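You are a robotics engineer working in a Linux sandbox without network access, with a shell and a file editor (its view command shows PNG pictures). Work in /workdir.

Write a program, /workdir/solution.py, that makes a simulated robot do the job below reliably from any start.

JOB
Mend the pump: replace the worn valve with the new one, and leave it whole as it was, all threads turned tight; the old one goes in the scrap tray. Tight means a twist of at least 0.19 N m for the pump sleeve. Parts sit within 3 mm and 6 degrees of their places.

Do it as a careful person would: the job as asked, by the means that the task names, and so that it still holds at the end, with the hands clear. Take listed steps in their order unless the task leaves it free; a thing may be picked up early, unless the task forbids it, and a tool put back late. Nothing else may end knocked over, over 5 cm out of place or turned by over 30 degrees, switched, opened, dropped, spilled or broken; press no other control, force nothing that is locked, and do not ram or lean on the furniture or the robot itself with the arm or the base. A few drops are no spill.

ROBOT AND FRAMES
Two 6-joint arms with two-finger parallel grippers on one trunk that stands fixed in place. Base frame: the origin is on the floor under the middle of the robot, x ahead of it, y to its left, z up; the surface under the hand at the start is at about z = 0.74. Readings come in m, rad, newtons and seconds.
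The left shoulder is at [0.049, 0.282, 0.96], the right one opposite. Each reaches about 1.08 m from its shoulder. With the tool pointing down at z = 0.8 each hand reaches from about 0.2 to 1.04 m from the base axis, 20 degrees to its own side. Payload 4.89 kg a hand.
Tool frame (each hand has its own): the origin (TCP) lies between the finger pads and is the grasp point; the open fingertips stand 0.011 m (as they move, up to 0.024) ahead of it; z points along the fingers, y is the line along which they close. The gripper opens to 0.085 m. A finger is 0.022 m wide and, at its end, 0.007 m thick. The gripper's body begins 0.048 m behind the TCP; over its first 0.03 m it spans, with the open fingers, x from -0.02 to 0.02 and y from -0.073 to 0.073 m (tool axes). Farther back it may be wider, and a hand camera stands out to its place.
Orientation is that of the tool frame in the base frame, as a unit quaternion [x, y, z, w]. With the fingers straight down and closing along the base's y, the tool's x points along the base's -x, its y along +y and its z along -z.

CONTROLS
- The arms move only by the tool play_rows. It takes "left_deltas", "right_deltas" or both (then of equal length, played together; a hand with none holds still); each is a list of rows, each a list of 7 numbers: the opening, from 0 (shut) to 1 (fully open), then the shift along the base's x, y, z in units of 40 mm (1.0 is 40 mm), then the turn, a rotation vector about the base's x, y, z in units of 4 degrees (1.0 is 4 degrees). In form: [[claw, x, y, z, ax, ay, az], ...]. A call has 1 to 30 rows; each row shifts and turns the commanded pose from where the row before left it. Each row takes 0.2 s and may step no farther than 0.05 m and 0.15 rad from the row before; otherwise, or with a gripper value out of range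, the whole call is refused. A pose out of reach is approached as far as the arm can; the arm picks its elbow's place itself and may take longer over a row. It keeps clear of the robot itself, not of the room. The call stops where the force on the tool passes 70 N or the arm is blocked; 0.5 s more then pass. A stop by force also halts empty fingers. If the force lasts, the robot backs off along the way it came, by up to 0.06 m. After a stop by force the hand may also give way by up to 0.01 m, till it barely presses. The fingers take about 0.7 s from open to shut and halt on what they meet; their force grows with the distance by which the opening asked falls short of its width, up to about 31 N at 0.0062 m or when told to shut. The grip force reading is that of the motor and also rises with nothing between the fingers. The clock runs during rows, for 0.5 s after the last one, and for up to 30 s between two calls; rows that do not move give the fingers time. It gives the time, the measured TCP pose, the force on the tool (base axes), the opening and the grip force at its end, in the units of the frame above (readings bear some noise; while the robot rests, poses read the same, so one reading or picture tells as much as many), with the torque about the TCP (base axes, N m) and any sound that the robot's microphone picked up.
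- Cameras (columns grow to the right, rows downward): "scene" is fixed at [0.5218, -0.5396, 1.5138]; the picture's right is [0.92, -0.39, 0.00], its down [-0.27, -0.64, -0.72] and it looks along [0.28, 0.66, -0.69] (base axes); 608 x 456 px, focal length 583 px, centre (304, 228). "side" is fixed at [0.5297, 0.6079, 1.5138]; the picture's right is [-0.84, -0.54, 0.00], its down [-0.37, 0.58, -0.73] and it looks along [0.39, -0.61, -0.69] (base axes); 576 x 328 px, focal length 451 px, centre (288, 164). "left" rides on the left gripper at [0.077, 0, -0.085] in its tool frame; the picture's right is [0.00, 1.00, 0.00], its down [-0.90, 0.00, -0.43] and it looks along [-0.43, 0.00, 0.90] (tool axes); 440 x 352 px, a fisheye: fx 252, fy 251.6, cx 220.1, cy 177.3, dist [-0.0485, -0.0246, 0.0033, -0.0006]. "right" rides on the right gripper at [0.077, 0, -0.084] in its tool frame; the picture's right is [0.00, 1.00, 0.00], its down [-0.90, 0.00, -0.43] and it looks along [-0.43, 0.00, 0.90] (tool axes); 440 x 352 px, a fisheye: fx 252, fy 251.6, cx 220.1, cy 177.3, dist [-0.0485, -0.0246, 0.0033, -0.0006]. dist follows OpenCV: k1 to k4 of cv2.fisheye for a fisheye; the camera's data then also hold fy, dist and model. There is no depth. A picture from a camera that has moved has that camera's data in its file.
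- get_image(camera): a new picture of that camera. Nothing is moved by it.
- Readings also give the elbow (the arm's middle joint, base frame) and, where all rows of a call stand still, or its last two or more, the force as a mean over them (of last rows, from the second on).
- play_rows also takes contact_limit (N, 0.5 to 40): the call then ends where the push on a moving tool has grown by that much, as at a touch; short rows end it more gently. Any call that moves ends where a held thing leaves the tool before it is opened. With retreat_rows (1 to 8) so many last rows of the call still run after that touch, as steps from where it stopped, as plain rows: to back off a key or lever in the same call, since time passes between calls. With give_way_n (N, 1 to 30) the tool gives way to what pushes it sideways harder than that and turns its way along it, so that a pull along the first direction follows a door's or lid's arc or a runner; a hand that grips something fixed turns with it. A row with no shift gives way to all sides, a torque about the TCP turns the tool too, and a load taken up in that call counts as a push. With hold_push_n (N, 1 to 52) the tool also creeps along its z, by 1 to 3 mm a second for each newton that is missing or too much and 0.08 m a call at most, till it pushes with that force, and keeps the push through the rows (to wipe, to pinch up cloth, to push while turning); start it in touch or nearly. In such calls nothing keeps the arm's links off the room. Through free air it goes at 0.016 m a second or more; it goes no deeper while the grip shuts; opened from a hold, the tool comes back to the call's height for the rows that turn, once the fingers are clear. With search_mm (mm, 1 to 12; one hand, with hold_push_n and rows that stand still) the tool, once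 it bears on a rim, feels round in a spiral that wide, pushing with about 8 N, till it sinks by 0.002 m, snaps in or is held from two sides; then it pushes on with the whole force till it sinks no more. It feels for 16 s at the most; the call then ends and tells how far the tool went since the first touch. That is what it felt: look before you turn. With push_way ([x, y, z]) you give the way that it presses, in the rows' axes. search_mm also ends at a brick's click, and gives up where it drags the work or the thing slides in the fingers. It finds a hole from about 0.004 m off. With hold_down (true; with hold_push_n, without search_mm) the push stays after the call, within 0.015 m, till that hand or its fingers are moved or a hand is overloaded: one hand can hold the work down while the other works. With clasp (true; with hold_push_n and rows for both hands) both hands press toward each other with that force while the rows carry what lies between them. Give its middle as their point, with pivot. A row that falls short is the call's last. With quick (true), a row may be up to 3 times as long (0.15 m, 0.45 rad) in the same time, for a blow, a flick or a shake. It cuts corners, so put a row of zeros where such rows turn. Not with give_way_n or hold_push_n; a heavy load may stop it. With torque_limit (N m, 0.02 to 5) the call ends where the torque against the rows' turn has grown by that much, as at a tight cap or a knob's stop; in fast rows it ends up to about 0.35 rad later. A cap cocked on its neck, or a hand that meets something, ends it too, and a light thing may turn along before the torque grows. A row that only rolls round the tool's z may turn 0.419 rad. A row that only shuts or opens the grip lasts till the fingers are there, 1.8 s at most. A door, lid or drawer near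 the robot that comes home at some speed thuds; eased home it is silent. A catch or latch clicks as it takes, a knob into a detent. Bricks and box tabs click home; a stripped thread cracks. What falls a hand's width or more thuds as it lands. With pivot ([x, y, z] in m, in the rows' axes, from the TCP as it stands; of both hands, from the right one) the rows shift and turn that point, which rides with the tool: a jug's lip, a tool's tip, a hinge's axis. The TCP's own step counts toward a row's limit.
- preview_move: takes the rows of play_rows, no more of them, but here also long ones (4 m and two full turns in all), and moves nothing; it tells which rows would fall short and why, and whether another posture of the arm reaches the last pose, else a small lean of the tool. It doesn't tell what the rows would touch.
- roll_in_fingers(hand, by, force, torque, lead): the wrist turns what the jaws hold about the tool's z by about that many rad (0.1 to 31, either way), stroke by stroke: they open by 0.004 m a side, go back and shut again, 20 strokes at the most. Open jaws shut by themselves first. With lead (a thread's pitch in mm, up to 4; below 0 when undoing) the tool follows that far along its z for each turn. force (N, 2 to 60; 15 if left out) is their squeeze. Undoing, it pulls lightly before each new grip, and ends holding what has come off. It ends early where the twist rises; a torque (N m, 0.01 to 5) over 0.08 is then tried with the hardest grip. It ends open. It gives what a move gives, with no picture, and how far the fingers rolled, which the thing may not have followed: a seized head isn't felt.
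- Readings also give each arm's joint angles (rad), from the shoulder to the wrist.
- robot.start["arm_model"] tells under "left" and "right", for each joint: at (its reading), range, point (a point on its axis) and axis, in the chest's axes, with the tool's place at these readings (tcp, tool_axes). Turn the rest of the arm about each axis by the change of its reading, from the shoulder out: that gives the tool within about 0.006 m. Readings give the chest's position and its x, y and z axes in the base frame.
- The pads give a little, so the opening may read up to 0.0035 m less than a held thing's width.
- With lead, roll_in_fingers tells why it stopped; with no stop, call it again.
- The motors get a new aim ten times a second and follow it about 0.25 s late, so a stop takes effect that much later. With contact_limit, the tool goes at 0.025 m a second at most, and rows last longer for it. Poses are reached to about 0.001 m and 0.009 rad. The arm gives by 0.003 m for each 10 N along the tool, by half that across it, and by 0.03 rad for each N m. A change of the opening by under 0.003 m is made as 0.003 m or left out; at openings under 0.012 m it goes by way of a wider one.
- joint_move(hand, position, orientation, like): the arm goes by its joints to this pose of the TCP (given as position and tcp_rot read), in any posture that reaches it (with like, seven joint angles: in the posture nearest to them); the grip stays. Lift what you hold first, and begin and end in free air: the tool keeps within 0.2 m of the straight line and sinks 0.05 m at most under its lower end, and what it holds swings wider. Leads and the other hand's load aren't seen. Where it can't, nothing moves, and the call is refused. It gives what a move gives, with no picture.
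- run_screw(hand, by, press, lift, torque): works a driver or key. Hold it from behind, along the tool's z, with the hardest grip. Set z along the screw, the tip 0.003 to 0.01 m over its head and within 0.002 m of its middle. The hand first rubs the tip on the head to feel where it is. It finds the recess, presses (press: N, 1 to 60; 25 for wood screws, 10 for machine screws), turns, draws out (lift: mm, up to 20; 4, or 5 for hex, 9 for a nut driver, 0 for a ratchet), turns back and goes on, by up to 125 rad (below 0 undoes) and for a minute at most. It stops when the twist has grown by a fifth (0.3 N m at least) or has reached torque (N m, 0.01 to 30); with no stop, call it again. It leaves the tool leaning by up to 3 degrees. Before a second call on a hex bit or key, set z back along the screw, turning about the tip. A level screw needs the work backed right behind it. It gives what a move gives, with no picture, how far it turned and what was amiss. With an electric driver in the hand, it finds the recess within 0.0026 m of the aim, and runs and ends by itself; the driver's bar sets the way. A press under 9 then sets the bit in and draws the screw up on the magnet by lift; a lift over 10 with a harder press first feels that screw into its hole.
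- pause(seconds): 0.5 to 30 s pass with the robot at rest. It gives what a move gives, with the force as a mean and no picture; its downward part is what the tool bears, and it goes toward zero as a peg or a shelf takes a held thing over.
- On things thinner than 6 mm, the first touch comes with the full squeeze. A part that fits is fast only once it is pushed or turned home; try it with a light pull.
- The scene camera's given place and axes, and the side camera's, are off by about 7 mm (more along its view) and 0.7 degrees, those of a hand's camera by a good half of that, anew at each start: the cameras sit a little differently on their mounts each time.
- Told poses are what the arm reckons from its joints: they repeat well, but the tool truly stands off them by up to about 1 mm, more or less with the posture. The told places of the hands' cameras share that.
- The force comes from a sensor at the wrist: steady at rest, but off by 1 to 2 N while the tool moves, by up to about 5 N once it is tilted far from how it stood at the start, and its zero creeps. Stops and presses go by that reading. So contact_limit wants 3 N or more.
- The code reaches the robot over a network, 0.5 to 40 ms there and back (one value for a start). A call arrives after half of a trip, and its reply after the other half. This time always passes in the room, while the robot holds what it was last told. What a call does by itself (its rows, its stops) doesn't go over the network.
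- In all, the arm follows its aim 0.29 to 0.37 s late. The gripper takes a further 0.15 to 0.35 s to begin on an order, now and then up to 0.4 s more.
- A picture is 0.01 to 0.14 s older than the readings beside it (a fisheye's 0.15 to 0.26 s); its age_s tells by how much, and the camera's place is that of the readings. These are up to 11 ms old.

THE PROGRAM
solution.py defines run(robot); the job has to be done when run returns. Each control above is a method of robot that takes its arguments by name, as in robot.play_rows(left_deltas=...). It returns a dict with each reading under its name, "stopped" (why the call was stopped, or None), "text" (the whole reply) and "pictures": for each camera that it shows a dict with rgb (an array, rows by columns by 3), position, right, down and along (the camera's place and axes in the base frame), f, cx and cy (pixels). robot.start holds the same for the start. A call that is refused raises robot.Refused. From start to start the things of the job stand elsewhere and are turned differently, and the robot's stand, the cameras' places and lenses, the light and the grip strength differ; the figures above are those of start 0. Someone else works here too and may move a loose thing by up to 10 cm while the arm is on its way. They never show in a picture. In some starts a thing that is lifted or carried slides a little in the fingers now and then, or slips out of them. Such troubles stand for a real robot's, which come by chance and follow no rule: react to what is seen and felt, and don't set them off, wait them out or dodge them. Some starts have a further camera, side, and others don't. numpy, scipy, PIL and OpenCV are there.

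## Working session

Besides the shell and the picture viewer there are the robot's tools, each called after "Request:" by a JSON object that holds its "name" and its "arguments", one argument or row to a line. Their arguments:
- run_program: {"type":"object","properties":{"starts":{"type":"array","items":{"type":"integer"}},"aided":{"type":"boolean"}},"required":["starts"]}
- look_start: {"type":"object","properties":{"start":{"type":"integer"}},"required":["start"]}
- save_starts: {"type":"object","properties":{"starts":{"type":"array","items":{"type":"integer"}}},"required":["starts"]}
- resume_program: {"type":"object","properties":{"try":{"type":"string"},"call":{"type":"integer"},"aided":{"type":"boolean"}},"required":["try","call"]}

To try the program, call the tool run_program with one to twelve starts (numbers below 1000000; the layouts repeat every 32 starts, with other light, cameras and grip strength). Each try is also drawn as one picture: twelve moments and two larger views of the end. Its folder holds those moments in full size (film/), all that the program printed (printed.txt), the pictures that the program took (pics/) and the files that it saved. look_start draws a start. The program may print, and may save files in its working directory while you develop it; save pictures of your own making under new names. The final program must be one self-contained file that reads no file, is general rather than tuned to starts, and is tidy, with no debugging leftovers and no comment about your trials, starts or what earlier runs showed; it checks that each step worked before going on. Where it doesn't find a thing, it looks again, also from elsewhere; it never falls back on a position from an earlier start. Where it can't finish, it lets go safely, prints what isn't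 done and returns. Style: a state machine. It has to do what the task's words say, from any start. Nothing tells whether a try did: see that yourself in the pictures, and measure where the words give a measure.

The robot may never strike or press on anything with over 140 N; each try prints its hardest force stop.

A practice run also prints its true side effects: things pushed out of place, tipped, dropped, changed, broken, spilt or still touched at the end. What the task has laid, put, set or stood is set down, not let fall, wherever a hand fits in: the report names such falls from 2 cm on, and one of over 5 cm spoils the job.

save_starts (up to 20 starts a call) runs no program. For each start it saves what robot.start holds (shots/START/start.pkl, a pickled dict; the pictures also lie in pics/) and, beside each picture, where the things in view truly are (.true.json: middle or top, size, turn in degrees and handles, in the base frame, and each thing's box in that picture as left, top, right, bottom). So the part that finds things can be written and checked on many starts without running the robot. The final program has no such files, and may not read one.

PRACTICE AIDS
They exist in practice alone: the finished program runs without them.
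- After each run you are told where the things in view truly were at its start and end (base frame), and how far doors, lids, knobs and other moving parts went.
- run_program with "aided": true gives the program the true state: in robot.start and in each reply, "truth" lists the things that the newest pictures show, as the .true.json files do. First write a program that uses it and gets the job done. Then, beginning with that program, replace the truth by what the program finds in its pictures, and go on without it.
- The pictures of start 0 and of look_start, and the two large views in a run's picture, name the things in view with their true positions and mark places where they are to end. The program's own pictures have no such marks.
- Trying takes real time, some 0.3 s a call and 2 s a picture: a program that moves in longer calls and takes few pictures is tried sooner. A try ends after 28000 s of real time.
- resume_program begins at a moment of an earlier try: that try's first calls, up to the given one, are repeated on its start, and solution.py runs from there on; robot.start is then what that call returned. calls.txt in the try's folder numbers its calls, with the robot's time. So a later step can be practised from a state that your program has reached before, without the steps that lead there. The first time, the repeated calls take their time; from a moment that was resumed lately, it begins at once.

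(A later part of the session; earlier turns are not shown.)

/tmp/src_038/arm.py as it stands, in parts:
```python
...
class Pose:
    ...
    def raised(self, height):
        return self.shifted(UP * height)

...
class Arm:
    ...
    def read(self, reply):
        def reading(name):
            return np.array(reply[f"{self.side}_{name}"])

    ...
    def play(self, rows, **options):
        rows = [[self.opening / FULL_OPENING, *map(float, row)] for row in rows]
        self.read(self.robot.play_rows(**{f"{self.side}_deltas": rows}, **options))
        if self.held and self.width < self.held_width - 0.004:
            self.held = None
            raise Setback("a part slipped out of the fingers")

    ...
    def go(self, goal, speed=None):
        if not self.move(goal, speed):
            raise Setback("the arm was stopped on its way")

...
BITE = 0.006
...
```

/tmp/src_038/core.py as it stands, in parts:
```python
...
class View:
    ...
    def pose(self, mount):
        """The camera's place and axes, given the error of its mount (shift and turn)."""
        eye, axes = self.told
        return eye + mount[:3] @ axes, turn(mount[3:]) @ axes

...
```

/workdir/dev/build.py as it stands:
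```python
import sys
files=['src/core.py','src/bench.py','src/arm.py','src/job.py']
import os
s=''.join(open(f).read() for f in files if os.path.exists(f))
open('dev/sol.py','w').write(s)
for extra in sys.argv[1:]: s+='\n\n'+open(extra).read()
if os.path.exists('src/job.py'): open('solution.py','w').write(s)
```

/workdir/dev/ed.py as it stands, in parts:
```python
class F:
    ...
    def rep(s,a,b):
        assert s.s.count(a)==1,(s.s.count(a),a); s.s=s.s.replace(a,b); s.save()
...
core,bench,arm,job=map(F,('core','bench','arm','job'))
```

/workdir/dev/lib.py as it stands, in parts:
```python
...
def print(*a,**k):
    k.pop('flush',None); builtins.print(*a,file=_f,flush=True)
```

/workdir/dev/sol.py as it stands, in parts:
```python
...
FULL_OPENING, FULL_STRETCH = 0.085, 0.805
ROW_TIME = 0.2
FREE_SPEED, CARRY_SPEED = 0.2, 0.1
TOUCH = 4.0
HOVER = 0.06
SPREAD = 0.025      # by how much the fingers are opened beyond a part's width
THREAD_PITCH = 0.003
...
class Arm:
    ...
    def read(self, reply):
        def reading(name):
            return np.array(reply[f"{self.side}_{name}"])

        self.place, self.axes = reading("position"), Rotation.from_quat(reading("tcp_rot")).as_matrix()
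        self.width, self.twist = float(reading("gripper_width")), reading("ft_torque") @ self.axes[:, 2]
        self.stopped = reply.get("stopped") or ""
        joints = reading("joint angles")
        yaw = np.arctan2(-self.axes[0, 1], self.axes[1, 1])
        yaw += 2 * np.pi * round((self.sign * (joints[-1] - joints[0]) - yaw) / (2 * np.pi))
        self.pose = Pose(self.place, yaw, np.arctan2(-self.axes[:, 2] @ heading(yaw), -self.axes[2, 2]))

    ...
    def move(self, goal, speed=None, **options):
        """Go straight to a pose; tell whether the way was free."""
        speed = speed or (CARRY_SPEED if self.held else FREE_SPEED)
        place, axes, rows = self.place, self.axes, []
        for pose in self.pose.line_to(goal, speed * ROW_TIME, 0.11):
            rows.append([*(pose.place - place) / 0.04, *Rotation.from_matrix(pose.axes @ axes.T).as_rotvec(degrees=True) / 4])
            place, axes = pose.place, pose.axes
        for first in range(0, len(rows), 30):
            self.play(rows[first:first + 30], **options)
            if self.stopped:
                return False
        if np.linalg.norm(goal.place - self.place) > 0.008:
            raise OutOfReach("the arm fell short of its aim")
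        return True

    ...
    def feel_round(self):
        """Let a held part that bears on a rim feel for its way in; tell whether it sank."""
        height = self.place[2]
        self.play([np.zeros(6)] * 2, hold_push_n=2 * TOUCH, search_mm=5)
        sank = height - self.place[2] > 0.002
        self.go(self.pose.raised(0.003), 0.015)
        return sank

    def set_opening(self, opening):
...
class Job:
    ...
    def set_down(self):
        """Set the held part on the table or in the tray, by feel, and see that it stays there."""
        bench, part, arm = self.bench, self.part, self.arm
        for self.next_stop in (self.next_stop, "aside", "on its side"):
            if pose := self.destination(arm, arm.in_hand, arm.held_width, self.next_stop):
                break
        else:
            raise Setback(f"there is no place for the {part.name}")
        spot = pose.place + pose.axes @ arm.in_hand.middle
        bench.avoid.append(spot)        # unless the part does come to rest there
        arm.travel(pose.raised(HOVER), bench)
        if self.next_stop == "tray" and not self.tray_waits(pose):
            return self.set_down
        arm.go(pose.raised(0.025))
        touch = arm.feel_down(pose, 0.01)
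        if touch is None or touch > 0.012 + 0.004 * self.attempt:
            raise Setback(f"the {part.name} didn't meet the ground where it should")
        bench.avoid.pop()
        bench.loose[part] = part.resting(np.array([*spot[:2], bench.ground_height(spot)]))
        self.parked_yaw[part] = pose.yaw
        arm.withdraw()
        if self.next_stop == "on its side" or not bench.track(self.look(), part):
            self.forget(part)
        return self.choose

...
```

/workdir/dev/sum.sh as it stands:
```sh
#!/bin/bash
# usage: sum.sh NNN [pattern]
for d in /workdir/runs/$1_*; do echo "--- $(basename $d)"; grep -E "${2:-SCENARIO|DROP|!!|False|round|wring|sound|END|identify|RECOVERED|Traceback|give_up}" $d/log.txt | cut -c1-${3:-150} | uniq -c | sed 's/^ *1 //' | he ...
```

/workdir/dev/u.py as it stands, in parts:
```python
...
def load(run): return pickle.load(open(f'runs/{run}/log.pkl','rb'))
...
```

Request:
{"name": "run_program", "arguments": {
  "starts": [1035,1036,1037,1038,1039,1040,1041,1043,1044,1045,1046,1047],
  "aided": true
}}

```text
start 1035: the program ran to its end; ended at 523 s after 269 calls; force stops 0; side effects: none; picture: runs/039_start1035/film.png
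truly, at the start (base frame, m): new valve middle [0.8, 0.074, 0.757], turned 164.0 degrees; pump plunger middle [0.69, 0.1, 0.875], turned -90.0 degrees; pump sleeve middle [0.69, 0.1, 0.842], turned -90.0 degrees; scrap tray top [0.613, -0.092, 0.744], turned 99.0 degrees; scrap tray middle [0.613, -0.092, 0.751], turned 99.0 degrees
truly, at the end (base frame, m): new valve middle [0.69, 0.1, 0.828], turned 163.0 degrees; pump plunger middle [0.69, 0.1, 0.875], turned -90.0 degrees; pump sleeve middle [0.69, 0.1, 0.842], turned -91.0 degrees; worn valve middle [0.615, -0.094, 0.761], turned -90.0 degrees; scrap tray top [0.613, -0.092, 0.744], turned 99.0 degrees
The pump is mended: the new valve is in, the sleeve is tight and the worn valve lies in the tray.

start 1036: the program ran to its end; ended at 502 s after 271 calls; force stops 0; side effects: none; picture: runs/039_start1036/film.png
truly, at the start (base frame, m): new valve middle [0.925, 0.027, 0.757], turned 136.0 degrees; pump plunger middle [0.74, 0.2, 0.875], turned -90.0 degrees; pump sleeve middle [0.74, 0.2, 0.842], turned -90.0 degrees; scrap tray top [0.712, -0.048, 0.744], turned 91.0 degrees; scrap tray middle [0.712, -0.048, 0.751], turned 91.0 degrees
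truly, at the end (base frame, m): new valve middle [0.74, 0.2, 0.828], turned 167.0 degrees; pump plunger middle [0.74, 0.199, 0.875], turned -91.0 degrees; pump sleeve middle [0.74, 0.2, 0.842], turned -91.0 degrees; worn valve middle [0.712, -0.047, 0.761], turned -90.0 degrees; scrap tray top [0.712, -0.048, 0.744], turned 91.0 degrees
The pump is mended: the new valve is in, the sleeve is tight and the worn valve lies in the tray.

start 1037: the program ran to its end; ended at 544 s after 302 calls; force stops 0; side effects: none; picture: runs/039_start1037/film.png
truly, at the start (base frame, m): new valve middle [0.95, 0.077, 0.757], turned -101.0 degrees; pump plunger middle [0.79, 0.1, 0.875], turned -90.0 degrees; pump sleeve middle [0.79, 0.1, 0.842], turned -90.0 degrees; scrap tray top [0.787, -0.212, 0.744], turned 128.0 degrees
truly, at the end (base frame, m): new valve middle [0.79, 0.101, 0.828], turned -70.0 degrees; pump plunger middle [0.79, 0.101, 0.875], turned -91.0 degrees; pump sleeve middle [0.79, 0.1, 0.842], turned -98.0 degrees; worn valve middle [0.788, -0.218, 0.761], turned -90.0 degrees; scrap tray top [0.788, -0.213, 0.744], turned 128.0 degrees
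The pump is mended: the new valve is in, the sleeve is tight and the worn valve lies in the tray.

start 1038: the program ran to its end; ended at 514 s after 274 calls; force stops 0; side effects: none; picture: runs/039_start1038/film.png
truly, at the start (base frame, m): new valve middle [0.88, 0.119, 0.757], turned -31.0 degrees; pump plunger middle [0.79, 0.2, 0.875], turned -90.0 degrees; pump sleeve middle [0.79, 0.2, 0.842], turned -90.0 degrees; scrap tray top [0.829, -0.072, 0.744], turned -102.0 degrees
truly, at the end (base frame, m): new valve middle [0.789, 0.199, 0.828], turned -31.0 degrees; pump plunger middle [0.79, 0.2, 0.875], turned -79.0 degrees; pump sleeve middle [0.79, 0.2, 0.842], turned -91.0 degrees; worn valve middle [0.83, -0.075, 0.761], turned -90.0 degrees; scrap tray top [0.829, -0.072, 0.744], turned -102.0 degrees
The pump is mended: the new valve is in, the sleeve is tight and the worn valve lies in the tray.

start 1039: the program ran to its end; ended at 565 s after 313 calls; force stops 0; side effects: none; picture: runs/039_start1039/film.png
truly, at the start (base frame, m): new valve middle [0.952, -0.03, 0.757], turned -161.0 degrees; pump plunger middle [0.84, 0.15, 0.875], turned -90.0 degrees; pump sleeve middle [0.84, 0.15, 0.842], turned -90.0 degrees; scrap tray top [0.867, -0.15, 0.744], turned -118.0 degrees
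truly, at the end (base frame, m): new valve middle [0.84, 0.149, 0.828], turned -114.0 degrees; pump plunger middle [0.84, 0.149, 0.875], turned -90.0 degrees; pump sleeve middle [0.84, 0.15, 0.842], turned -99.0 degrees; worn valve middle [0.87, -0.153, 0.761], turned -121.0 degrees; scrap tray top [0.867, -0.15, 0.744], turned -118.0 degrees
The pump is mended: the new valve is in, the sleeve is tight and the worn valve lies in the tray.

start 1040: the program ran to its end; ended at 505 s after 271 calls; force stops 0; side effects: none; picture: runs/039_start1040/film.png
truly, at the start (base frame, m): new valve middle [0.777, 0.0, 0.757], turned -99.0 degrees; pump plunger middle [0.69, 0.1, 0.875], turned -90.0 degrees; pump sleeve middle [0.69, 0.1, 0.842], turned -90.0 degrees; scrap tray top [0.655, -0.089, 0.744], turned -107.0 degrees; scrap tray middle [0.655, -0.089, 0.751], turned -107.0 degrees
truly, at the end (base frame, m): new valve middle [0.69, 0.1, 0.828], turned -100.0 degrees; pump plunger middle [0.689, 0.1, 0.875], turned -90.0 degrees; pump sleeve middle [0.69, 0.1, 0.842], turned -91.0 degrees; worn valve middle [0.651, -0.091, 0.761], turned -90.0 degrees; scrap tray top [0.655, -0.089, 0.744], turned -107.0 degrees
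The pump is mended: the new valve is in, the sleeve is tight and the worn valve lies in the tray.

start 1041: the program ran to its end; ended at 547 s after 292 calls; force stops 0; side effects: none; picture: runs/039_start1041/film.png
truly, at the start (base frame, m): new valve middle [0.882, 0.115, 0.757], turned -113.0 degrees; pump plunger middle [0.79, 0.1, 0.875], turned -90.0 degrees; pump sleeve middle [0.79, 0.1, 0.842], turned -90.0 degrees; scrap tray top [0.907, -0.119, 0.744], turned 132.0 degrees
truly, at the end (base frame, m): new valve middle [0.79, 0.099, 0.828], turned -112.0 degrees; pump plunger middle [0.79, 0.099, 0.875], turned -90.0 degrees; pump sleeve middle [0.79, 0.1, 0.842], turned -91.0 degrees; worn valve middle [0.903, -0.118, 0.761], turned -90.0 degrees; scrap tray top [0.907, -0.119, 0.744], turned 132.0 degrees
The pump is mended: the new valve is in, the sleeve is tight and the worn valve lies in the tray.

start 1043: the program ran to its end; ended at 546 s after 290 calls; force stops 0; side effects: none; picture: runs/039_start1043/film.png
truly, at the start (base frame, m): new valve middle [0.973, -0.003, 0.757], turned -115.0 degrees; pump plunger middle [0.79, 0.1, 0.875], turned -90.0 degrees; pump sleeve middle [0.79, 0.1, 0.842], turned -90.0 degrees; scrap tray top [0.771, -0.166, 0.744], turned -28.0 degrees; scrap tray middle [0.771, -0.166, 0.751], turned -28.0 degrees
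truly, at the end (base frame, m): new valve middle [0.79, 0.1, 0.828], turned -54.0 degrees; pump plunger middle [0.79, 0.099, 0.875], turned -90.0 degrees; pump sleeve middle [0.79, 0.1, 0.842], turned -91.0 degrees; worn valve middle [0.773, -0.168, 0.761], turned -90.0 degrees; scrap tray top [0.771, -0.166, 0.744], turned -28.0 degrees
The pump is mended: the new valve is in, the sleeve is tight and the worn valve lies in the tray.

start 1044: the program ran to its end; ended at 524 s after 286 calls; force stops 0; side effects: none; picture: runs/039_start1044/film.png
truly, at the start (base frame, m): new valve middle [0.912, 0.046, 0.757], turned 67.0 degrees; pump plunger middle [0.84, 0.2, 0.875], turned -90.0 degrees; pump sleeve middle [0.84, 0.2, 0.842], turned -90.0 degrees; scrap tray top [0.813, 0.035, 0.744], turned 102.0 degrees
truly, at the end (base frame, m): new valve middle [0.84, 0.201, 0.828], turned 112.0 degrees; pump plunger middle [0.84, 0.201, 0.875], turned -90.0 degrees; pump sleeve middle [0.84, 0.2, 0.842], turned -98.0 degrees; worn valve middle [0.819, 0.032, 0.761], turned -74.0 degrees; scrap tray top [0.813, 0.035, 0.744], turned 102.0 degrees
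The pump is mended: the new valve is in, the sleeve is tight and the worn valve lies in the tray.

start 1045: the program ran to its end; ended at 589 s after 305 calls; force stops 0; side effects: none; picture: runs/039_start1045/film.png
truly, at the start (base frame, m): new valve middle [0.896, -0.187, 0.757], turned -27.0 degrees; pump plunger middle [0.79, 0.05, 0.875], turned -90.0 degrees; pump sleeve middle [0.79, 0.05, 0.842], turned -90.0 degrees; scrap tray top [0.658, -0.05, 0.744], turned -154.0 degrees; scrap tray middle [0.658, -0.05, 0.751], turned -154.0 degrees
truly, at the end (base frame, m): new valve middle [0.79, 0.049, 0.828], turned 35.0 degrees; pump plunger middle [0.79, 0.049, 0.875], turned -90.0 degrees; pump sleeve middle [0.79, 0.05, 0.842], turned -90.0 degrees; worn valve middle [0.654, -0.052, 0.761], turned -90.0 degrees; scrap tray top [0.658, -0.05, 0.744], turned -154.0 degrees
The pump is mended: the new valve is in, the sleeve is tight and the worn valve lies in the tray.

start 1046: the program ran to its end; ended at 551 s after 290 calls; force stops 0; side effects: none; picture: runs/039_start1046/film.png
truly, at the start (base frame, m): new valve middle [0.856, -0.123, 0.757], turned -22.0 degrees; pump plunger middle [0.79, 0.05, 0.875], turned -90.0 degrees; pump sleeve middle [0.79, 0.05, 0.842], turned -90.0 degrees; scrap tray top [0.699, -0.12, 0.744], turned 159.0 degrees; scrap tray middle [0.699, -0.12, 0.751], turned 159.0 degrees
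truly, at the end (base frame, m): new valve middle [0.789, 0.051, 0.828], turned -99.0 degrees; pump plunger middle [0.79, 0.05, 0.875], turned -80.0 degrees; pump sleeve middle [0.79, 0.05, 0.842], turned -92.0 degrees; worn valve middle [0.698, -0.121, 0.761], turned -104.0 degrees; scrap tray top [0.699, -0.12, 0.744], turned 159.0 degrees
The pump is mended: the new valve is in, the sleeve is tight and the worn valve lies in the tray.

start 1047: the program ran to its end; ended at 573 s after 310 calls; force stops 0; side effects: none; picture: runs/039_start1047/film.png
truly, at the start (base frame, m): new valve middle [0.831, 0.114, 0.757], turned 79.0 degrees; pump plunger middle [0.69, 0.1, 0.875], turned -90.0 degrees; pump sleeve middle [0.69, 0.1, 0.842], turned -90.0 degrees; scrap tray top [0.876, -0.133, 0.744], turned 81.0 degrees
truly, at the end (base frame, m): new valve middle [0.69, 0.1, 0.828], turned 76.0 degrees; pump plunger middle [0.69, 0.1, 0.875], turned -90.0 degrees; pump sleeve middle [0.69, 0.1, 0.842], turned -96.0 degrees; worn valve middle [0.877, -0.138, 0.761], turned -105.0 degrees; scrap tray top [0.876, -0.133, 0.744], turned 81.0 degrees
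The pump is mended: the new valve is in, the sleeve is tight and the worn valve lies in the tray.
```

```bash
cd /workdir; dev/sum.sh 039 'DROP|!!|False|round|wring|sound|RECOVERED|Traceback|give_up' 130 12; grep -n -B12 -A22 "fell short" runs/038_start1034/log.txt | cut -c1-170; grep -n -A14 -B3 "slipped" runs/038_start1034/log.txt | cut -c1-170 | head -40
```

```text
--- 039_start1035
   wring 0.54 -91.0
--- 039_start1036
   round True [0.7433 0.2004 0.8561]
   wring 0.6 -91.0
--- 039_start1037
   track False at [0.9493, 0.0776, 0.757] tilt 0 az -0 err [1.3, -95.4, 0.0] truetilt 0
  !! Setback("the new valve isn't where it was")
   wring 0.63 -98.0
--- 039_start1038
  !! Setback('a part slipped out of the fingers')
   wring 0.52 -91.0
--- 039_start1039
   wring 0.95 -99.0
--- 039_start1040
   wring 0.64 -91.0
--- 039_start1041
   wring 0.8 -91.0
--- 039_start1043
   wring 0.56 -91.0
--- 039_start1044
      2   !! Setback("the pump bellows didn't meet the ground where it should")
   wring 0.52 -98.0
--- 039_start1045
   track False at [0.5899, 0.1795, 0.754] tilt 0 az 180 err [42.9, 49.5, -0.0] truetilt 0
  !! Setback("the valve guide isn't where it was")
   wring 0.69 -90.0
--- 039_start1046
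   wring 0.93 -92.0
--- 039_start1047
   track False at [0.5601, -0.0097, 0.754] tilt 0 az 180 err [-69.9, 4.3, 0.0] truetilt 0
  !! Setback("the valve guide isn't where it was")
   wring 0.54 -96.0
85-== put_in pump plunger pump t=405 call 240
86-   feel -0.2 off [-0.1, -0.2] F [0.1, 0.0, 0.9] w 0.0359 yaw 0 lean 0 [0.89, 0.15, 0.875]
87-== check_seat pump plunger pump t=420 call 249
88-   feel 0.5 off [-0.4, 0.3] F [0.3, 0.6, 1.1] w 0.0135 yaw 0 lean 0 [0.89, 0.149, 0.875]
89-== pick_up pump sleeve pump t=430 call 255
90-   plan left pump [0.75 0.15 0.79] yaw 0 lean 0
91-   track True at [0.7502, 0.1504, 0.771] tilt 0 az 180 err [-0.8, 0.4, -0.0] truetilt 0
92-   track True at [0.7509, 0.1507, 0.771] tilt 0 az 180 err [-0.1, 0.7, -0.0] truetilt 0
93-   take True 0.0556 [-0.2, 0.0, 49.8] y 0.5
94-== put_in pump sleeve pump t=442 call 264
95-   feel 7.4 off [0.8, 0.1] F [0.5, 0.6, 1.0] w 0.0556 yaw 0 lean -0 [0.89, 0.15, 0.848]
96-   round False [0.8887 0.1502 0.8733]
97:  !! OutOfReach('the arm fell short of its aim')
98-== recover pump sleeve pump t=476 call 274
99-== set_down pump sleeve pump t=478 call 276
100-   feel 8.6 off [-0.4, -0.1] F [0.9, 0.1, 1.0] w 0.0551 yaw 0 lean -0 [0.752, 0.15, 0.774]
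101-   track True at [0.753, 0.1505, 0.771] tilt 0 az 180 err [0.0, 0.5, -0.0] truetilt 0
102-== pick_up pump sleeve pump t=492 call 287
103-   plan left pump [0.753 0.15  0.79 ] yaw -30 lean 0
104-   track True at [0.7529, 0.15, 0.771] tilt 0 az 180 err [-0.1, 0.0, -0.0] truetilt 0
105-   track True at [0.753, 0.1497, 0.771] tilt 0 az -180 err [-0.0, -0.3, -0.0] truetilt 0
106-   take True 0.0556 [0.1, -0.0, 49.3] y -0.6
107-== put_in pump sleeve pump t=503 call 296
108-   feel 0.7 off [-0.1, -0.1] F [0.5, 0.3, 1.8] w 0.0551 yaw 0 lean 0 [0.89, 0.15, 0.848]
109-== screw_on pump sleeve pump t=518 call 304
110-   stop: roll_in_fingers the twist at the wrist rose to the torque asked for
111-   roll [0.89   0.1497 0.862 ] yaw -21 0.0692
112-   wring 0.63 -55.0
113-== check_seat pump sleeve pump t=588 call 311
114-   feel 0.5 off [-0.3, 0.4] F [0.4, 0.7, 0.9] w 0.0432 yaw 0 lean 0 [0.89, 0.15, 0.842]
115-== inspect pump sleeve None t=596 call 316
116-   tray True [ 0.935 -0.159  0.74 ] [0.93, -0.158, 0.751]
117-   track True at [0.9253, -0.1572, 0.761] tilt 0 az -180 err [-1.7, 0.8, 0.0] truetilt 0
118-END t=604 calls 320 real 442
19-== set_down pump plunger aside t=157 call 62
20-   stop: play_rows stopped in row 9 (left hand): the held thing left the tool; the commanded pose is now the measured one
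21-   sound ['thud']
22:  !! Setback('a part slipped out of the fingers')
23-== recover pump plunger aside t=161 call 64
24-== search pump plunger None t=165 call 68
25-   identify True 16 [0.89  0.408 0.751] at [0.8891, 0.4075, 0.757] tilt 0 az 0 err [-0.9, 0.5, -0.0] truetilt 0
26-== take_off pump bellows aside t=176 call 77
27-   plan left aside [0.889 0.15  0.861] yaw 0 lean 0
28-   take True 0.038 [0.4, 0.0, 42.3] y 0.8
29-== set_down pump bellows aside t=188 call 84
30-   feel -0.4 off [0.1, -0.2] F [0.2, 0.1, 1.0] w 0.0377 yaw 0 lean 0 [0.771, 0.27, 0.763]
31-   track True at [0.7711, 0.2699, 0.763] tilt 0 az -0 err [0.1, -0.1, 0.0] truetilt 0
32-== take_off valve guide aside t=203 call 96
33-   plan left aside [0.889 0.15  0.854] yaw 0 lean 0
34-   take True 0.0208 [0.6, -0.0, 39.4] y -1.0
35-== set_down valve guide aside t=216 call 103
36-   feel -0.2 off [0.3, -0.1] F [0.0, 0.0, 0.3] w 0.0208 yaw 0 lean 0 [0.711, 0.05, 0.754]
```

```bash
cd /workdir; sed -n '264,278p' runs/038_start1034/calls.txt | cut -c1-260; grep -n -B6 -A14 "didn't meet" runs/039_start1044/log.txt | cut -c1-170 | head -50; grep -n -B4 -A10 "slipped" runs/039_start1038/log.txt | cut -c1-170
```

```text
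264 441.7 s play_rows
265 444.0 s play_rows
266 446.1 s play_rows
267 446.9 s play_rows
268 448.1 s play_rows
269 450.7 s play_rows
270 452.4 s play_rows
271 454.1 s play_rows
272 471.3 s play_rows
273 472.4 s play_rows
274 476.0 s play_rows
275 477.0 s play_rows
276 478.4 s play_rows
277 479.3 s play_rows
278 481.4 s play_rows
21-   track True at [0.8198, 0.3615, 0.757] tilt 0 az 0 err [0.8, 0.5, 0.0] truetilt 0
22-== take_off pump bellows aside t=175 call 77
23-   plan left aside [0.84  0.2   0.861] yaw 0 lean 0
24-   take True 0.038 [-0.1, -0.0, 42.0] y -0.3
25-== set_down pump bellows aside t=188 call 86
26-   feel 17.8 off [-0.1, -0.1] F [-0.8, -0.3, 1.2] w 0.0368 yaw 0 lean -0 [0.718, 0.32, 0.763]
27:  !! Setback("the pump bellows didn't meet the ground where it should")
28-== recover pump bellows aside t=196 call 92
29-== set_down pump bellows aside t=198 call 94
30-   feel 17.8 off [0.3, -0.3] F [-1.0, 0.8, -0.1] w 0.0368 yaw 0 lean -0 [0.679, 0.31, 0.763]
31:  !! Setback("the pump bellows didn't meet the ground where it should")
32-== recover pump bellows aside t=202 call 98
33-== set_down pump bellows aside t=205 call 100
34-   feel 17.6 off [-0.1, -0.1] F [-1.0, 1.2, 0.9] w 0.0368 yaw 0 lean -0 [0.679, 0.091, 0.763]
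35-   track True at [0.6801, 0.0916, 0.763] tilt 0 az -0 err [1.1, 0.6, 0.0] truetilt 0
36-== take_off valve guide aside t=217 call 111
37-   plan left aside [0.84  0.2   0.854] yaw 0 lean 0
38-   take True 0.0212 [-1.1, -0.0, 39.6] y -0.2
39-== set_down valve guide aside t=228 call 118
40-   feel -0.6 off [-0.5, -0.1] F [-1.0, 0.2, 1.2] w 0.0208 yaw 0 lean -0 [0.709, 0.36, 0.754]
41-   track True at [0.7101, 0.3609, 0.754] tilt 0 az -180 err [1.1, 0.9, 0.0] truetilt 0
42-== take_off worn valve tray t=244 call 130
43-   plan left tray [0.84  0.2   0.855] yaw 0 lean 0
44-   take True 0.01 [0.5, -0.0, 45.2] y -0.3
45-== set_down worn valve tray t=254 call 137
17-   plan left aside [0.789 0.2   0.896] yaw 0 lean 0
18-   take True 0.0363 [0.2, 0.0, 38.3] y 0.1
19-== set_down pump plunger aside t=156 call 62
20-   stop: play_rows stopped in row 2 (left hand): the held thing left the tool; the commanded pose is now the measured one
21:  !! Setback('a part slipped out of the fingers')
22-== recover pump plunger aside t=162 call 66
23-== search pump plunger None t=166 call 70
24-   identify True 16 [0.782 0.362 0.751] at [0.7814, 0.3617, 0.757] tilt 0 az 0 err [-1.6, -0.3, 0.0] truetilt 0
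25-== take_off pump bellows aside t=178 call 79
26-   plan left aside [0.789 0.2   0.861] yaw 0 lean 0
27-   take True 0.038 [0.1, 0.0, 43.5] y 0.3
28-== set_down pump bellows aside t=190 call 86
29-   feel 0.0 off [-0.2, 0.6] F [0.2, -0.5, 0.4] w 0.038 yaw 0 lean -0 [0.671, 0.08, 0.763]
30-   track True at [0.6705, 0.0804, 0.763] tilt 0 az -0 err [-0.5, 0.4, 0.0] truetilt 0
31-== take_off valve guide aside t=206 call 98
```

```bash
cd /workdir; cp solution.py /tmp/sol_traced.py; cat > solution.py <<'EOF'
def run(robot):
    s = robot.start
    print(s['text'][:1200])
EOF
for d in runs/0{2[2-9],3[0-9]}_*; do [ -f $d/log.txt ] && ! grep -q DROP $d/log.txt && awk -v d=$(basename $d) '/^==/{s=$2" "$3" "$4} /feel/{ if ($2=="None" || $2>3 || $2<-3) print d, s, $2}' $d/log.txt; done
```

```text
024_start144 put_in valve guide 27.2
025_start143 check_seat new valve None
031_start170 set_down pump bellows 3.4
038_start1034 put_in pump sleeve 7.4
038_start1034 set_down pump sleeve 8.6
039_start1036 set_down pump sleeve 3.1
039_start1036 put_in valve guide 11.0
039_start1044 set_down pump bellows 17.8
039_start1044 set_down pump bellows 17.8
039_start1044 set_down pump bellows 17.6
```

Request:
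{"name": "resume_program", "arguments": {
  "try": "038_start1034",
  "call": 274
}}

```text
start 1034: the program ran to its end; ended at 476 s after 0 calls; force stops 0; side effects: pump sleeve is still touched; picture: runs/040_start1034/film.png
truly, at the start (base frame, m): new valve middle [0.799, -0.006, 0.757], turned 128.0 degrees; pump plunger middle [0.89, 0.15, 0.875], turned -90.0 degrees; pump sleeve middle [0.89, 0.15, 0.842], turned -90.0 degrees; scrap tray top [0.93, -0.158, 0.744], turned -83.0 degrees
truly, at the end (base frame, m): new valve middle [0.89, 0.15, 0.828], turned 129.0 degrees; pump bellows middle [0.889, 0.15, 0.842], turned -81.0 degrees; pump plunger middle [0.889, 0.15, 0.875], turned -74.0 degrees; pump sleeve middle [0.883, 0.153, 0.932], turned -80.0 degrees; worn valve middle [0.927, -0.158, 0.761], turned -105.0 degrees; scrap tray top [0.93, -0.158, 0.744], turned -83.0 degrees; pump leaflet middle [1.173, 0.164, 0.873], turned -97.0 degrees; scrap tray middle [0.93, -0.158, 0.751], turned -83.0 degrees
time_s: 476.0
left_position: [0.8813, 0.1528, 0.9571]
left_tcp_rot: [0.0, 1.0, 0.0, -0.011]
left_wrist_force: [0.3, 0.1, -0.3]
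left_ft_torque: [-0.03, 0.06, -0.03]
left_gripper_width: 0.0551
left_grip_force: 28.9
left_joint angles: [0.157, 1.044, 0.0, 0.456, 1.477, 1.567, 0.157]
left_elbow: [0.422, 0.355, 1.1729]
right_position: [0.4502, -0.3805, 1.1602]
right_tcp_rot: [0.0, 0.989, -0.001, 0.149]
right_wrist_force: [0.7, 0.4, -1.1]
right_ft_torque: [-0.07, 0.05, 0.03]
right_gripper_width: 0.0853
right_grip_force: 0.0
right_joint angles: [-0.305, -0.478, 0.0, 1.983, 1.794, 1.484, -0.291]
right_elbow: [-0.1241, -0.3551, 1.337]
left joints allow a turn about the tool's z of: [3.142, -2.793]
chest position: [0.0001, -0.0002, 0.9599]
chest axes: [[1.0, 0.0, 0.0], [0.0, 1.0, 0.0], [0.0, 0.0, 1.0]]
```

Request:
{"name": "resume_program", "arguments": {
  "try": "038_start1034",
  "call": 272
}}

```text
start 1034: the program ran to its end; ended at 471 s after 0 calls; force stops 0; side effects: pump sleeve is still touched; picture: runs/041_start1034/film.png
truly, at the start (base frame, m): new valve middle [0.799, -0.006, 0.757], turned 128.0 degrees; pump plunger middle [0.89, 0.15, 0.875], turned -90.0 degrees; pump sleeve middle [0.89, 0.15, 0.842], turned -90.0 degrees; scrap tray top [0.93, -0.158, 0.744], turned -83.0 degrees
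truly, at the end (base frame, m): new valve middle [0.89, 0.15, 0.828], turned 129.0 degrees; pump plunger middle [0.889, 0.15, 0.875], turned -76.0 degrees; pump sleeve middle [0.89, 0.15, 0.848], turned -82.0 degrees; worn valve middle [0.927, -0.158, 0.761], turned -105.0 degrees; scrap tray top [0.93, -0.158, 0.744], turned -83.0 degrees; pump leaflet middle [1.173, 0.164, 0.873], turned -97.0 degrees; scrap tray middle [0.93, -0.158, 0.751], turned -83.0 degrees
time_s: 471.3
left_position: [0.8889, 0.1501, 0.8732]
left_tcp_rot: [0.019, 1.0, -0.002, 0.009]
left_wrist_force: [24.6, -7.2, 8.1]
left_mean force: [2.23, -0.61, 6.35]
left_ft_torque: [0.02, -0.33, -0.04]
left_gripper_width: 0.0551
left_grip_force: 29.1
left_joint angles: [0.159, 1.051, 0.0, 0.667, 1.737, 1.569, 0.12]
left_elbow: [0.4231, 0.3547, 1.1711]
right_position: [0.4503, -0.3803, 1.1598]
right_tcp_rot: [0.0, 0.989, -0.001, 0.149]
right_wrist_force: [0.6, 0.6, -0.9]
right_mean force: [1.08, 0.27, -0.68]
right_ft_torque: [-0.09, 0.07, 0.02]
right_gripper_width: 0.0853
right_grip_force: 0.0
right_joint angles: [-0.304, -0.478, 0.0, 1.983, 1.794, 1.484, -0.291]
right_elbow: [-0.124, -0.3549, 1.3371]
left joints allow a turn about the tool's z of: [3.142, -2.793]
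the left tool went since the first touch: [-0.0009, 0.0001, -0.001]
chest position: [0.0004, -0.0004, 0.9599]
chest axes: [[1.0, 0.0, -0.0004], [0.0, 1.0, 0.0002], [0.0004, -0.0002, 1.0]]
```

Request:
{"name": "resume_program", "arguments": {
  "try": "038_start1034",
  "call": 273
}}

```text
start 1034: the program ran to its end; ended at 472 s after 0 calls; force stops 0; side effects: pump sleeve is still touched; picture: runs/042_start1034/film.png
truly, at the start (base frame, m): new valve middle [0.799, -0.006, 0.757], turned 128.0 degrees; pump plunger middle [0.89, 0.15, 0.875], turned -90.0 degrees; pump sleeve middle [0.89, 0.15, 0.842], turned -90.0 degrees; scrap tray top [0.93, -0.158, 0.744], turned -83.0 degrees
truly, at the end (base frame, m): pump plunger middle [0.889, 0.15, 0.875], turned -76.0 degrees; pump sleeve middle [0.89, 0.15, 0.848], turned -82.0 degrees; worn valve middle [0.927, -0.158, 0.761], turned -105.0 degrees; scrap tray top [0.93, -0.158, 0.744], turned -83.0 degrees; pump leaflet middle [1.173, 0.164, 0.873], turned -97.0 degrees; scrap tray middle [0.93, -0.158, 0.751], turned -83.0 degrees
time_s: 472.4
left_position: [0.8888, 0.1501, 0.8732]
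left_tcp_rot: [0.02, 1.0, -0.003, 0.01]
left_wrist_force: [24.0, -8.6, 3.1]
left_ft_torque: [-0.1, -0.38, 0.0]
left_gripper_width: 0.0551
left_grip_force: 29.0
left_joint angles: [0.159, 1.049, 0.0, 0.672, 1.74, 1.569, 0.119]
left_elbow: [0.423, 0.355, 1.1719]
right_position: [0.4507, -0.3808, 1.1599]
right_tcp_rot: [0.0, 0.989, -0.001, 0.149]
right_wrist_force: [1.1, 0.5, -0.4]
right_ft_torque: [-0.09, 0.14, 0.03]
right_gripper_width: 0.0853
right_grip_force: 0.0
right_joint angles: [-0.305, -0.478, 0.0, 1.983, 1.794, 1.484, -0.291]
right_elbow: [-0.1241, -0.3551, 1.337]
left joints allow a turn about the tool's z of: [3.142, -2.793]
chest position: [0.0005, -0.0004, 0.9599]
chest axes: [[1.0, 0.0, -0.0005], [0.0, 1.0, 0.0002], [0.0005, -0.0002, 1.0]]
```

```bash
cd /workdir; cat > solution.py <<'EOF'
def run(robot):
    def show(r): print(r['time_s'], r['left_position'], r['left_tcp_rot'], r['left_wrist_force'], r['left_ft_torque'], r['stopped'])
    show(robot.start)
    for k in range(2):
        show(robot.play_rows(left_deltas=[[0,0,0,0,0,0,0]]*4, give_way_n=2))
    show(robot.play_rows(left_deltas=[[0,0,0,0.15,0,0,0]]*14))
EOF
```

```text
(no output)
```

Request:
{"name": "resume_program", "arguments": {
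  "try": "038_start1034",
  "call": 272
}}

```text
start 1034: the program ran to its end; ended at 478 s after 3 calls; force stops 0; side effects: pump sleeve is still touched; picture: runs/043_start1034/film.png
truly, at the start (base frame, m): new valve middle [0.799, -0.006, 0.757], turned 128.0 degrees; pump plunger middle [0.89, 0.15, 0.875], turned -90.0 degrees; pump sleeve middle [0.89, 0.15, 0.842], turned -90.0 degrees; scrap tray top [0.93, -0.158, 0.744], turned -83.0 degrees
truly, at the end (base frame, m): pump bellows middle [0.889, 0.15, 0.842], turned -81.0 degrees; pump plunger middle [0.889, 0.151, 0.875], turned -74.0 degrees; pump sleeve middle [0.883, 0.152, 0.925], turned -82.0 degrees; worn valve middle [0.927, -0.158, 0.761], turned -105.0 degrees; scrap tray top [0.93, -0.158, 0.744], turned -83.0 degrees; pump leaflet middle [1.173, 0.164, 0.873], turned -97.0 degrees; scrap tray middle [0.93, -0.158, 0.751], turned -83.0 degrees
471.3 [0.8889, 0.1501, 0.8732] [0.019, 1.0, -0.002, 0.009] [24.6, -7.2, 8.1] [0.02, -0.33, -0.04] None
472.8 [0.8888, 0.1501, 0.8732] [0.019, 1.0, -0.003, 0.009] [24.2, -6.8, 8.3] [-0.02, -0.27, -0.04] None
474.2 [0.8888, 0.1501, 0.8732] [0.019, 1.0, -0.003, 0.009] [24.8, -7.1, 8.0] [-0.01, -0.32, -0.04] None
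477.6 [0.8812, 0.1525, 0.9496] [0.02, 1.0, -0.003, -0.002] [0.2, 0.2, -0.1] [-0.04, 0.04, -0.02] None
```

```bash
cd /workdir; cat > solution.py <<'EOF'
def run(robot):
    def show(r): print(r['time_s'], r['left_position'], r['left_tcp_rot'], r['left_wrist_force'], r['left_ft_torque'], r['stopped'])
    show(robot.start)
    f = robot.start['left_wrist_force']
    show(robot.play_rows(left_deltas=[[0,f[0]*0.00025/0.04,f[1]*0.00025/0.04,0.003/0.04,0,0,0]]))
    show(robot.play_rows(left_deltas=[[0,0,0,0.15,0,0,0]]*14))
EOF
```

```text
(no output)
```

Request:
{"name": "resume_program", "arguments": {
  "try": "038_start1034",
  "call": 272
}}

```text
start 1034: the program ran to its end; ended at 476 s after 2 calls; force stops 0; side effects: pump sleeve is still touched; picture: runs/044_start1034/film.png
truly, at the start (base frame, m): new valve middle [0.799, -0.006, 0.757], turned 128.0 degrees; pump plunger middle [0.89, 0.15, 0.875], turned -90.0 degrees; pump sleeve middle [0.89, 0.15, 0.842], turned -90.0 degrees; scrap tray top [0.93, -0.158, 0.744], turned -83.0 degrees
truly, at the end (base frame, m): pump bellows middle [0.889, 0.149, 0.842], turned -83.0 degrees; pump plunger middle [0.889, 0.15, 0.875], turned -76.0 degrees; pump sleeve middle [0.888, 0.15, 0.928], turned -82.0 degrees; worn valve middle [0.927, -0.158, 0.761], turned -105.0 degrees; scrap tray top [0.93, -0.158, 0.744], turned -83.0 degrees; pump leaflet middle [1.173, 0.164, 0.873], turned -97.0 degrees; scrap tray middle [0.93, -0.158, 0.751], turned -83.0 degrees
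471.3 [0.8889, 0.1501, 0.8732] [0.019, 1.0, -0.002, 0.009] [24.6, -7.2, 8.1] [0.02, -0.33, -0.04] None
472.2 [0.8891, 0.1501, 0.8732] [0.02, 1.0, -0.003, 0.001] [3.0, -1.2, 7.3] [-0.06, -0.22, -0.07] None
475.6 [0.8877, 0.1509, 0.9529] [0.019, 1.0, -0.002, -0.005] [0.5, 0.2, 0.0] [-0.03, 0.07, -0.02] None
```

```bash
cd /workdir; cat > /tmp/e.py <<'EOF'
exec(open('dev/ed.py').read())
arm.rep('''        """Let a held part that bears on a rim feel for its way in; tell whether it sank."""
''','''        """Let a held part that bears on a rim feel for its way in, then ease off; tell whether it sank."""
''')
arm.rep('''        self.go(self.pose.raised(0.003), 0.015)
        return sank
''','''        self.play([[*self.force[:2] * SIDEWAYS_GIVE / ROW_SHIFT, 0.003 / ROW_SHIFT, 0, 0, 0]])
        return sank
''')
arm.rep('''ROW_TIME = 0.2
''','''ROW_TIME, ROW_SHIFT, ROW_TURN = 0.2, 0.04, np.radians(4)
''')
arm.rep('''TOUCH = 4.0
''','''TOUCH = 4.0
SIDEWAYS_GIVE = 0.00025     # m for each N
''')
arm.rep('''rows.append([*(pose.place - place) / 0.04, *Rotation.from_matrix(pose.axes @ axes.T).as_rotvec(degrees=True) / 4])''',
 '''rows.append([*(pose.place - place) / ROW_SHIFT, *Rotation.from_matrix(pose.axes @ axes.T).as_rotvec() / ROW_TURN])''')
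arm.rep('''        self.width, self.twist = float(reading("gripper_width")), reading("ft_torque") @ self.axes[:, 2]
''','''        self.force, self.twist = reading("wrist_force"), reading("ft_torque") @ self.axes[:, 2]
        self.width = float(reading("gripper_width"))
''')
job.rep('''        if touch is None or touch > 0.012 + 0.004 * self.attempt:
''','''        most_slide = part.height - part.grip + BITE
        if touch is None or touch > most_slide + 0.004 * self.attempt:
''')
EOF
python3 /tmp/e.py; python3 dev/build.py; sed -n '320,336p' <(cat src/core.py src/bench.py); wc -l solution.py; awk 'length>140' solution.py | wc -l; awk '{ if (length>m) m=length } END {print m}' solution.py
```

```text
        hit = np.zeros(len(rays), bool)
        for solid in solids:
            near = self.within(solid, rays, 0.01) & ~hit
            hit[near] = solid.miss(self.eye, rays[near], 4) < slack
        return hit

    def outline(self, inside, outside, near, others=()):
        """Bearings, finer than a pixel, of the border between two masks about a solid."""
        body = cv2.GaussianBlur(inside.astype(np.float32), (0, 0), 1.2)
        filled = (body > 0.5).astype(np.uint8)
        pixels = self.pixels(filled > cv2.erode(filled, cv2.getStructuringElement(cv2.MORPH_CROSS, (3, 3))), near)
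        pixels = pixels[~self.covered(others, self.rays(pixels))]
        if not len(pixels):
            return np.zeros((0, 3))
        x, y = pixels.T
        outward = unit(np.stack([body[y, x - 1] - body[y, x + 1], body[y - 1, x] - body[y + 1, x]], 1) + 1e-9)
        steps = np.linspace(-2.5, 3.5, 13)
1402 solution.py
1
142
```

```bash
cd /workdir; cat > /tmp/c.py <<'EOF'
import pickle,glob,collections,numpy as np
C=collections.defaultdict(list)
for f in glob.glob('shots/*/start.pkl'):
    s=pickle.load(open(f,'rb'))
    for n,p in s['pictures'].items(): C[n,p.get('model'),p['rgb'].shape if n in('left','right') else '', 'dist' in p].append(p['f'])
for f in glob.glob('runs/03[89]_*/log.pkl'):
    for l in pickle.load(open(f,'rb'))[:3]:
        p=l['cam']; C['run',l['arm'] is None,p.get('model'),p['rgb'].shape if l['arm'] else '', 'dist' in p].append(p['f'])
for k,v in C.items(): print(k,len(v),round(min(v)),round(max(v)))
EOF
python3 /tmp/c.py; python3 - <<'EOF'
import ast,re,collections
src=open('/workdir/solution.py').read()
t=ast.parse(src)
names=set()
for n in ast.walk(t):
    if isinstance(n,(ast.FunctionDef,ast.ClassDef)): names.add(n.name)
    elif isinstance(n,ast.Name) and isinstance(n.ctx,ast.Store): names.add(n.id)
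    elif isinstance(n,ast.Attribute) and isinstance(n.ctx,ast.Store): names.add(n.attr)
    elif isinstance(n,ast.alias): names.add(n.asname or n.name)
    elif isinstance(n,ast.arg): names.add(n.arg)
loads=collections.Counter()
for n in ast.walk(t):
    if isinstance(n,ast.Name) and isinstance(n.ctx,ast.Load): loads[n.id]+=1
    elif isinstance(n,ast.Attribute) and isinstance(n.ctx,ast.Load): loads[n.attr]+=1
print('unused',[n for n in names if not loads[n]])
for f in ast.walk(t):
    if isinstance(f,ast.FunctionDef):
        st={n.id for n in ast.walk(f) if isinstance(n,ast.Name) and isinstance(n.ctx,ast.Store)}|{a.arg for a in f.args.args}
        ld={n.id for n in ast.walk(f) if isinstance(n,ast.Name) and isinstance(n.ctx,ast.Load)}
        if st-ld-{'_','self'}: print(f.name, st-ld)
EOF
grep -n "#" solution.py | grep -v "# --" | cut -c1-170
```

```text
('scene', None, '', False) 32 399 626
('right', 'fisheye', (352, 440, 3), True) 32 252 252
('left', 'fisheye', (352, 440, 3), True) 32 252 252
('side', None, '', False) 32 342 451
('run', False, 'fisheye', (352, 440, 3), True) 48 252 252
('run', True, None, '', False) 24 456 626
unused ['pale', '_', '__init__', '__post_init__']
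149:    steps: list     # its outside as discs from the foot up: radius, height, rounding of the edges
150:    hem: float      # the lowest band of it, which mirrors the table and so doesn't show
151:    seat: float     # the height of its foot over the table, when it is in the pump
152:    width: float    # its width where it is gripped
153:    grip: float     # the height of that grip over its foot
154:    rim: float      # the opening at which the fingertips bear on its top
188:FLANKS = [Solid([slab(0.45, 0.3, 0, 0, 2)], 2, 1.2).at([0, y, 0]) for y in (-0.88, 0.88)]    # the unseen room beside the robot
192:# What should be seen where, for a thing standing at the origin: points and a score for each colour.
610:SIDEWAYS_GIVE = 0.00025     # m for each N
612:SPREAD = 0.025      # by how much the fingers are opened beyond a part's width
943:        self.sound = 0          # how many of the parts in the pump, from the lowest up, are right and felt to be seated
944:        self.proud = 0.0        # how far the topmost one stands over its seat
1243:        bench.avoid.append(spot)        # unless the part does come to rest there
1318:        if touch is None or (part is SLEEVE and touch < -0.002):    # the plunger's flange lies just under the sleeve's top
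```

```bash
cd /workdir; for d in runs/0*; do [ -f $d/log.txt ] && ! grep -q DROP $d/log.txt && awk -v d=$(basename $d) '/^==/{s=$2" "$3" "$4} /slipped/{ if (s!=last) print d, s; last=s}' $d/log.txt; done; python3 dev/build.py dev/trace.py
```

```text
023_start135 set_down valve guide
023_start142 set_down pump bellows
024_start150 set_down pump bellows
024_start150 put_in pump plunger
024_start156 put_in pump bellows
025_start163 set_down worn valve
038_start1028 put_in new valve
038_start1034 set_down pump plunger
039_start1038 set_down pump plunger
```

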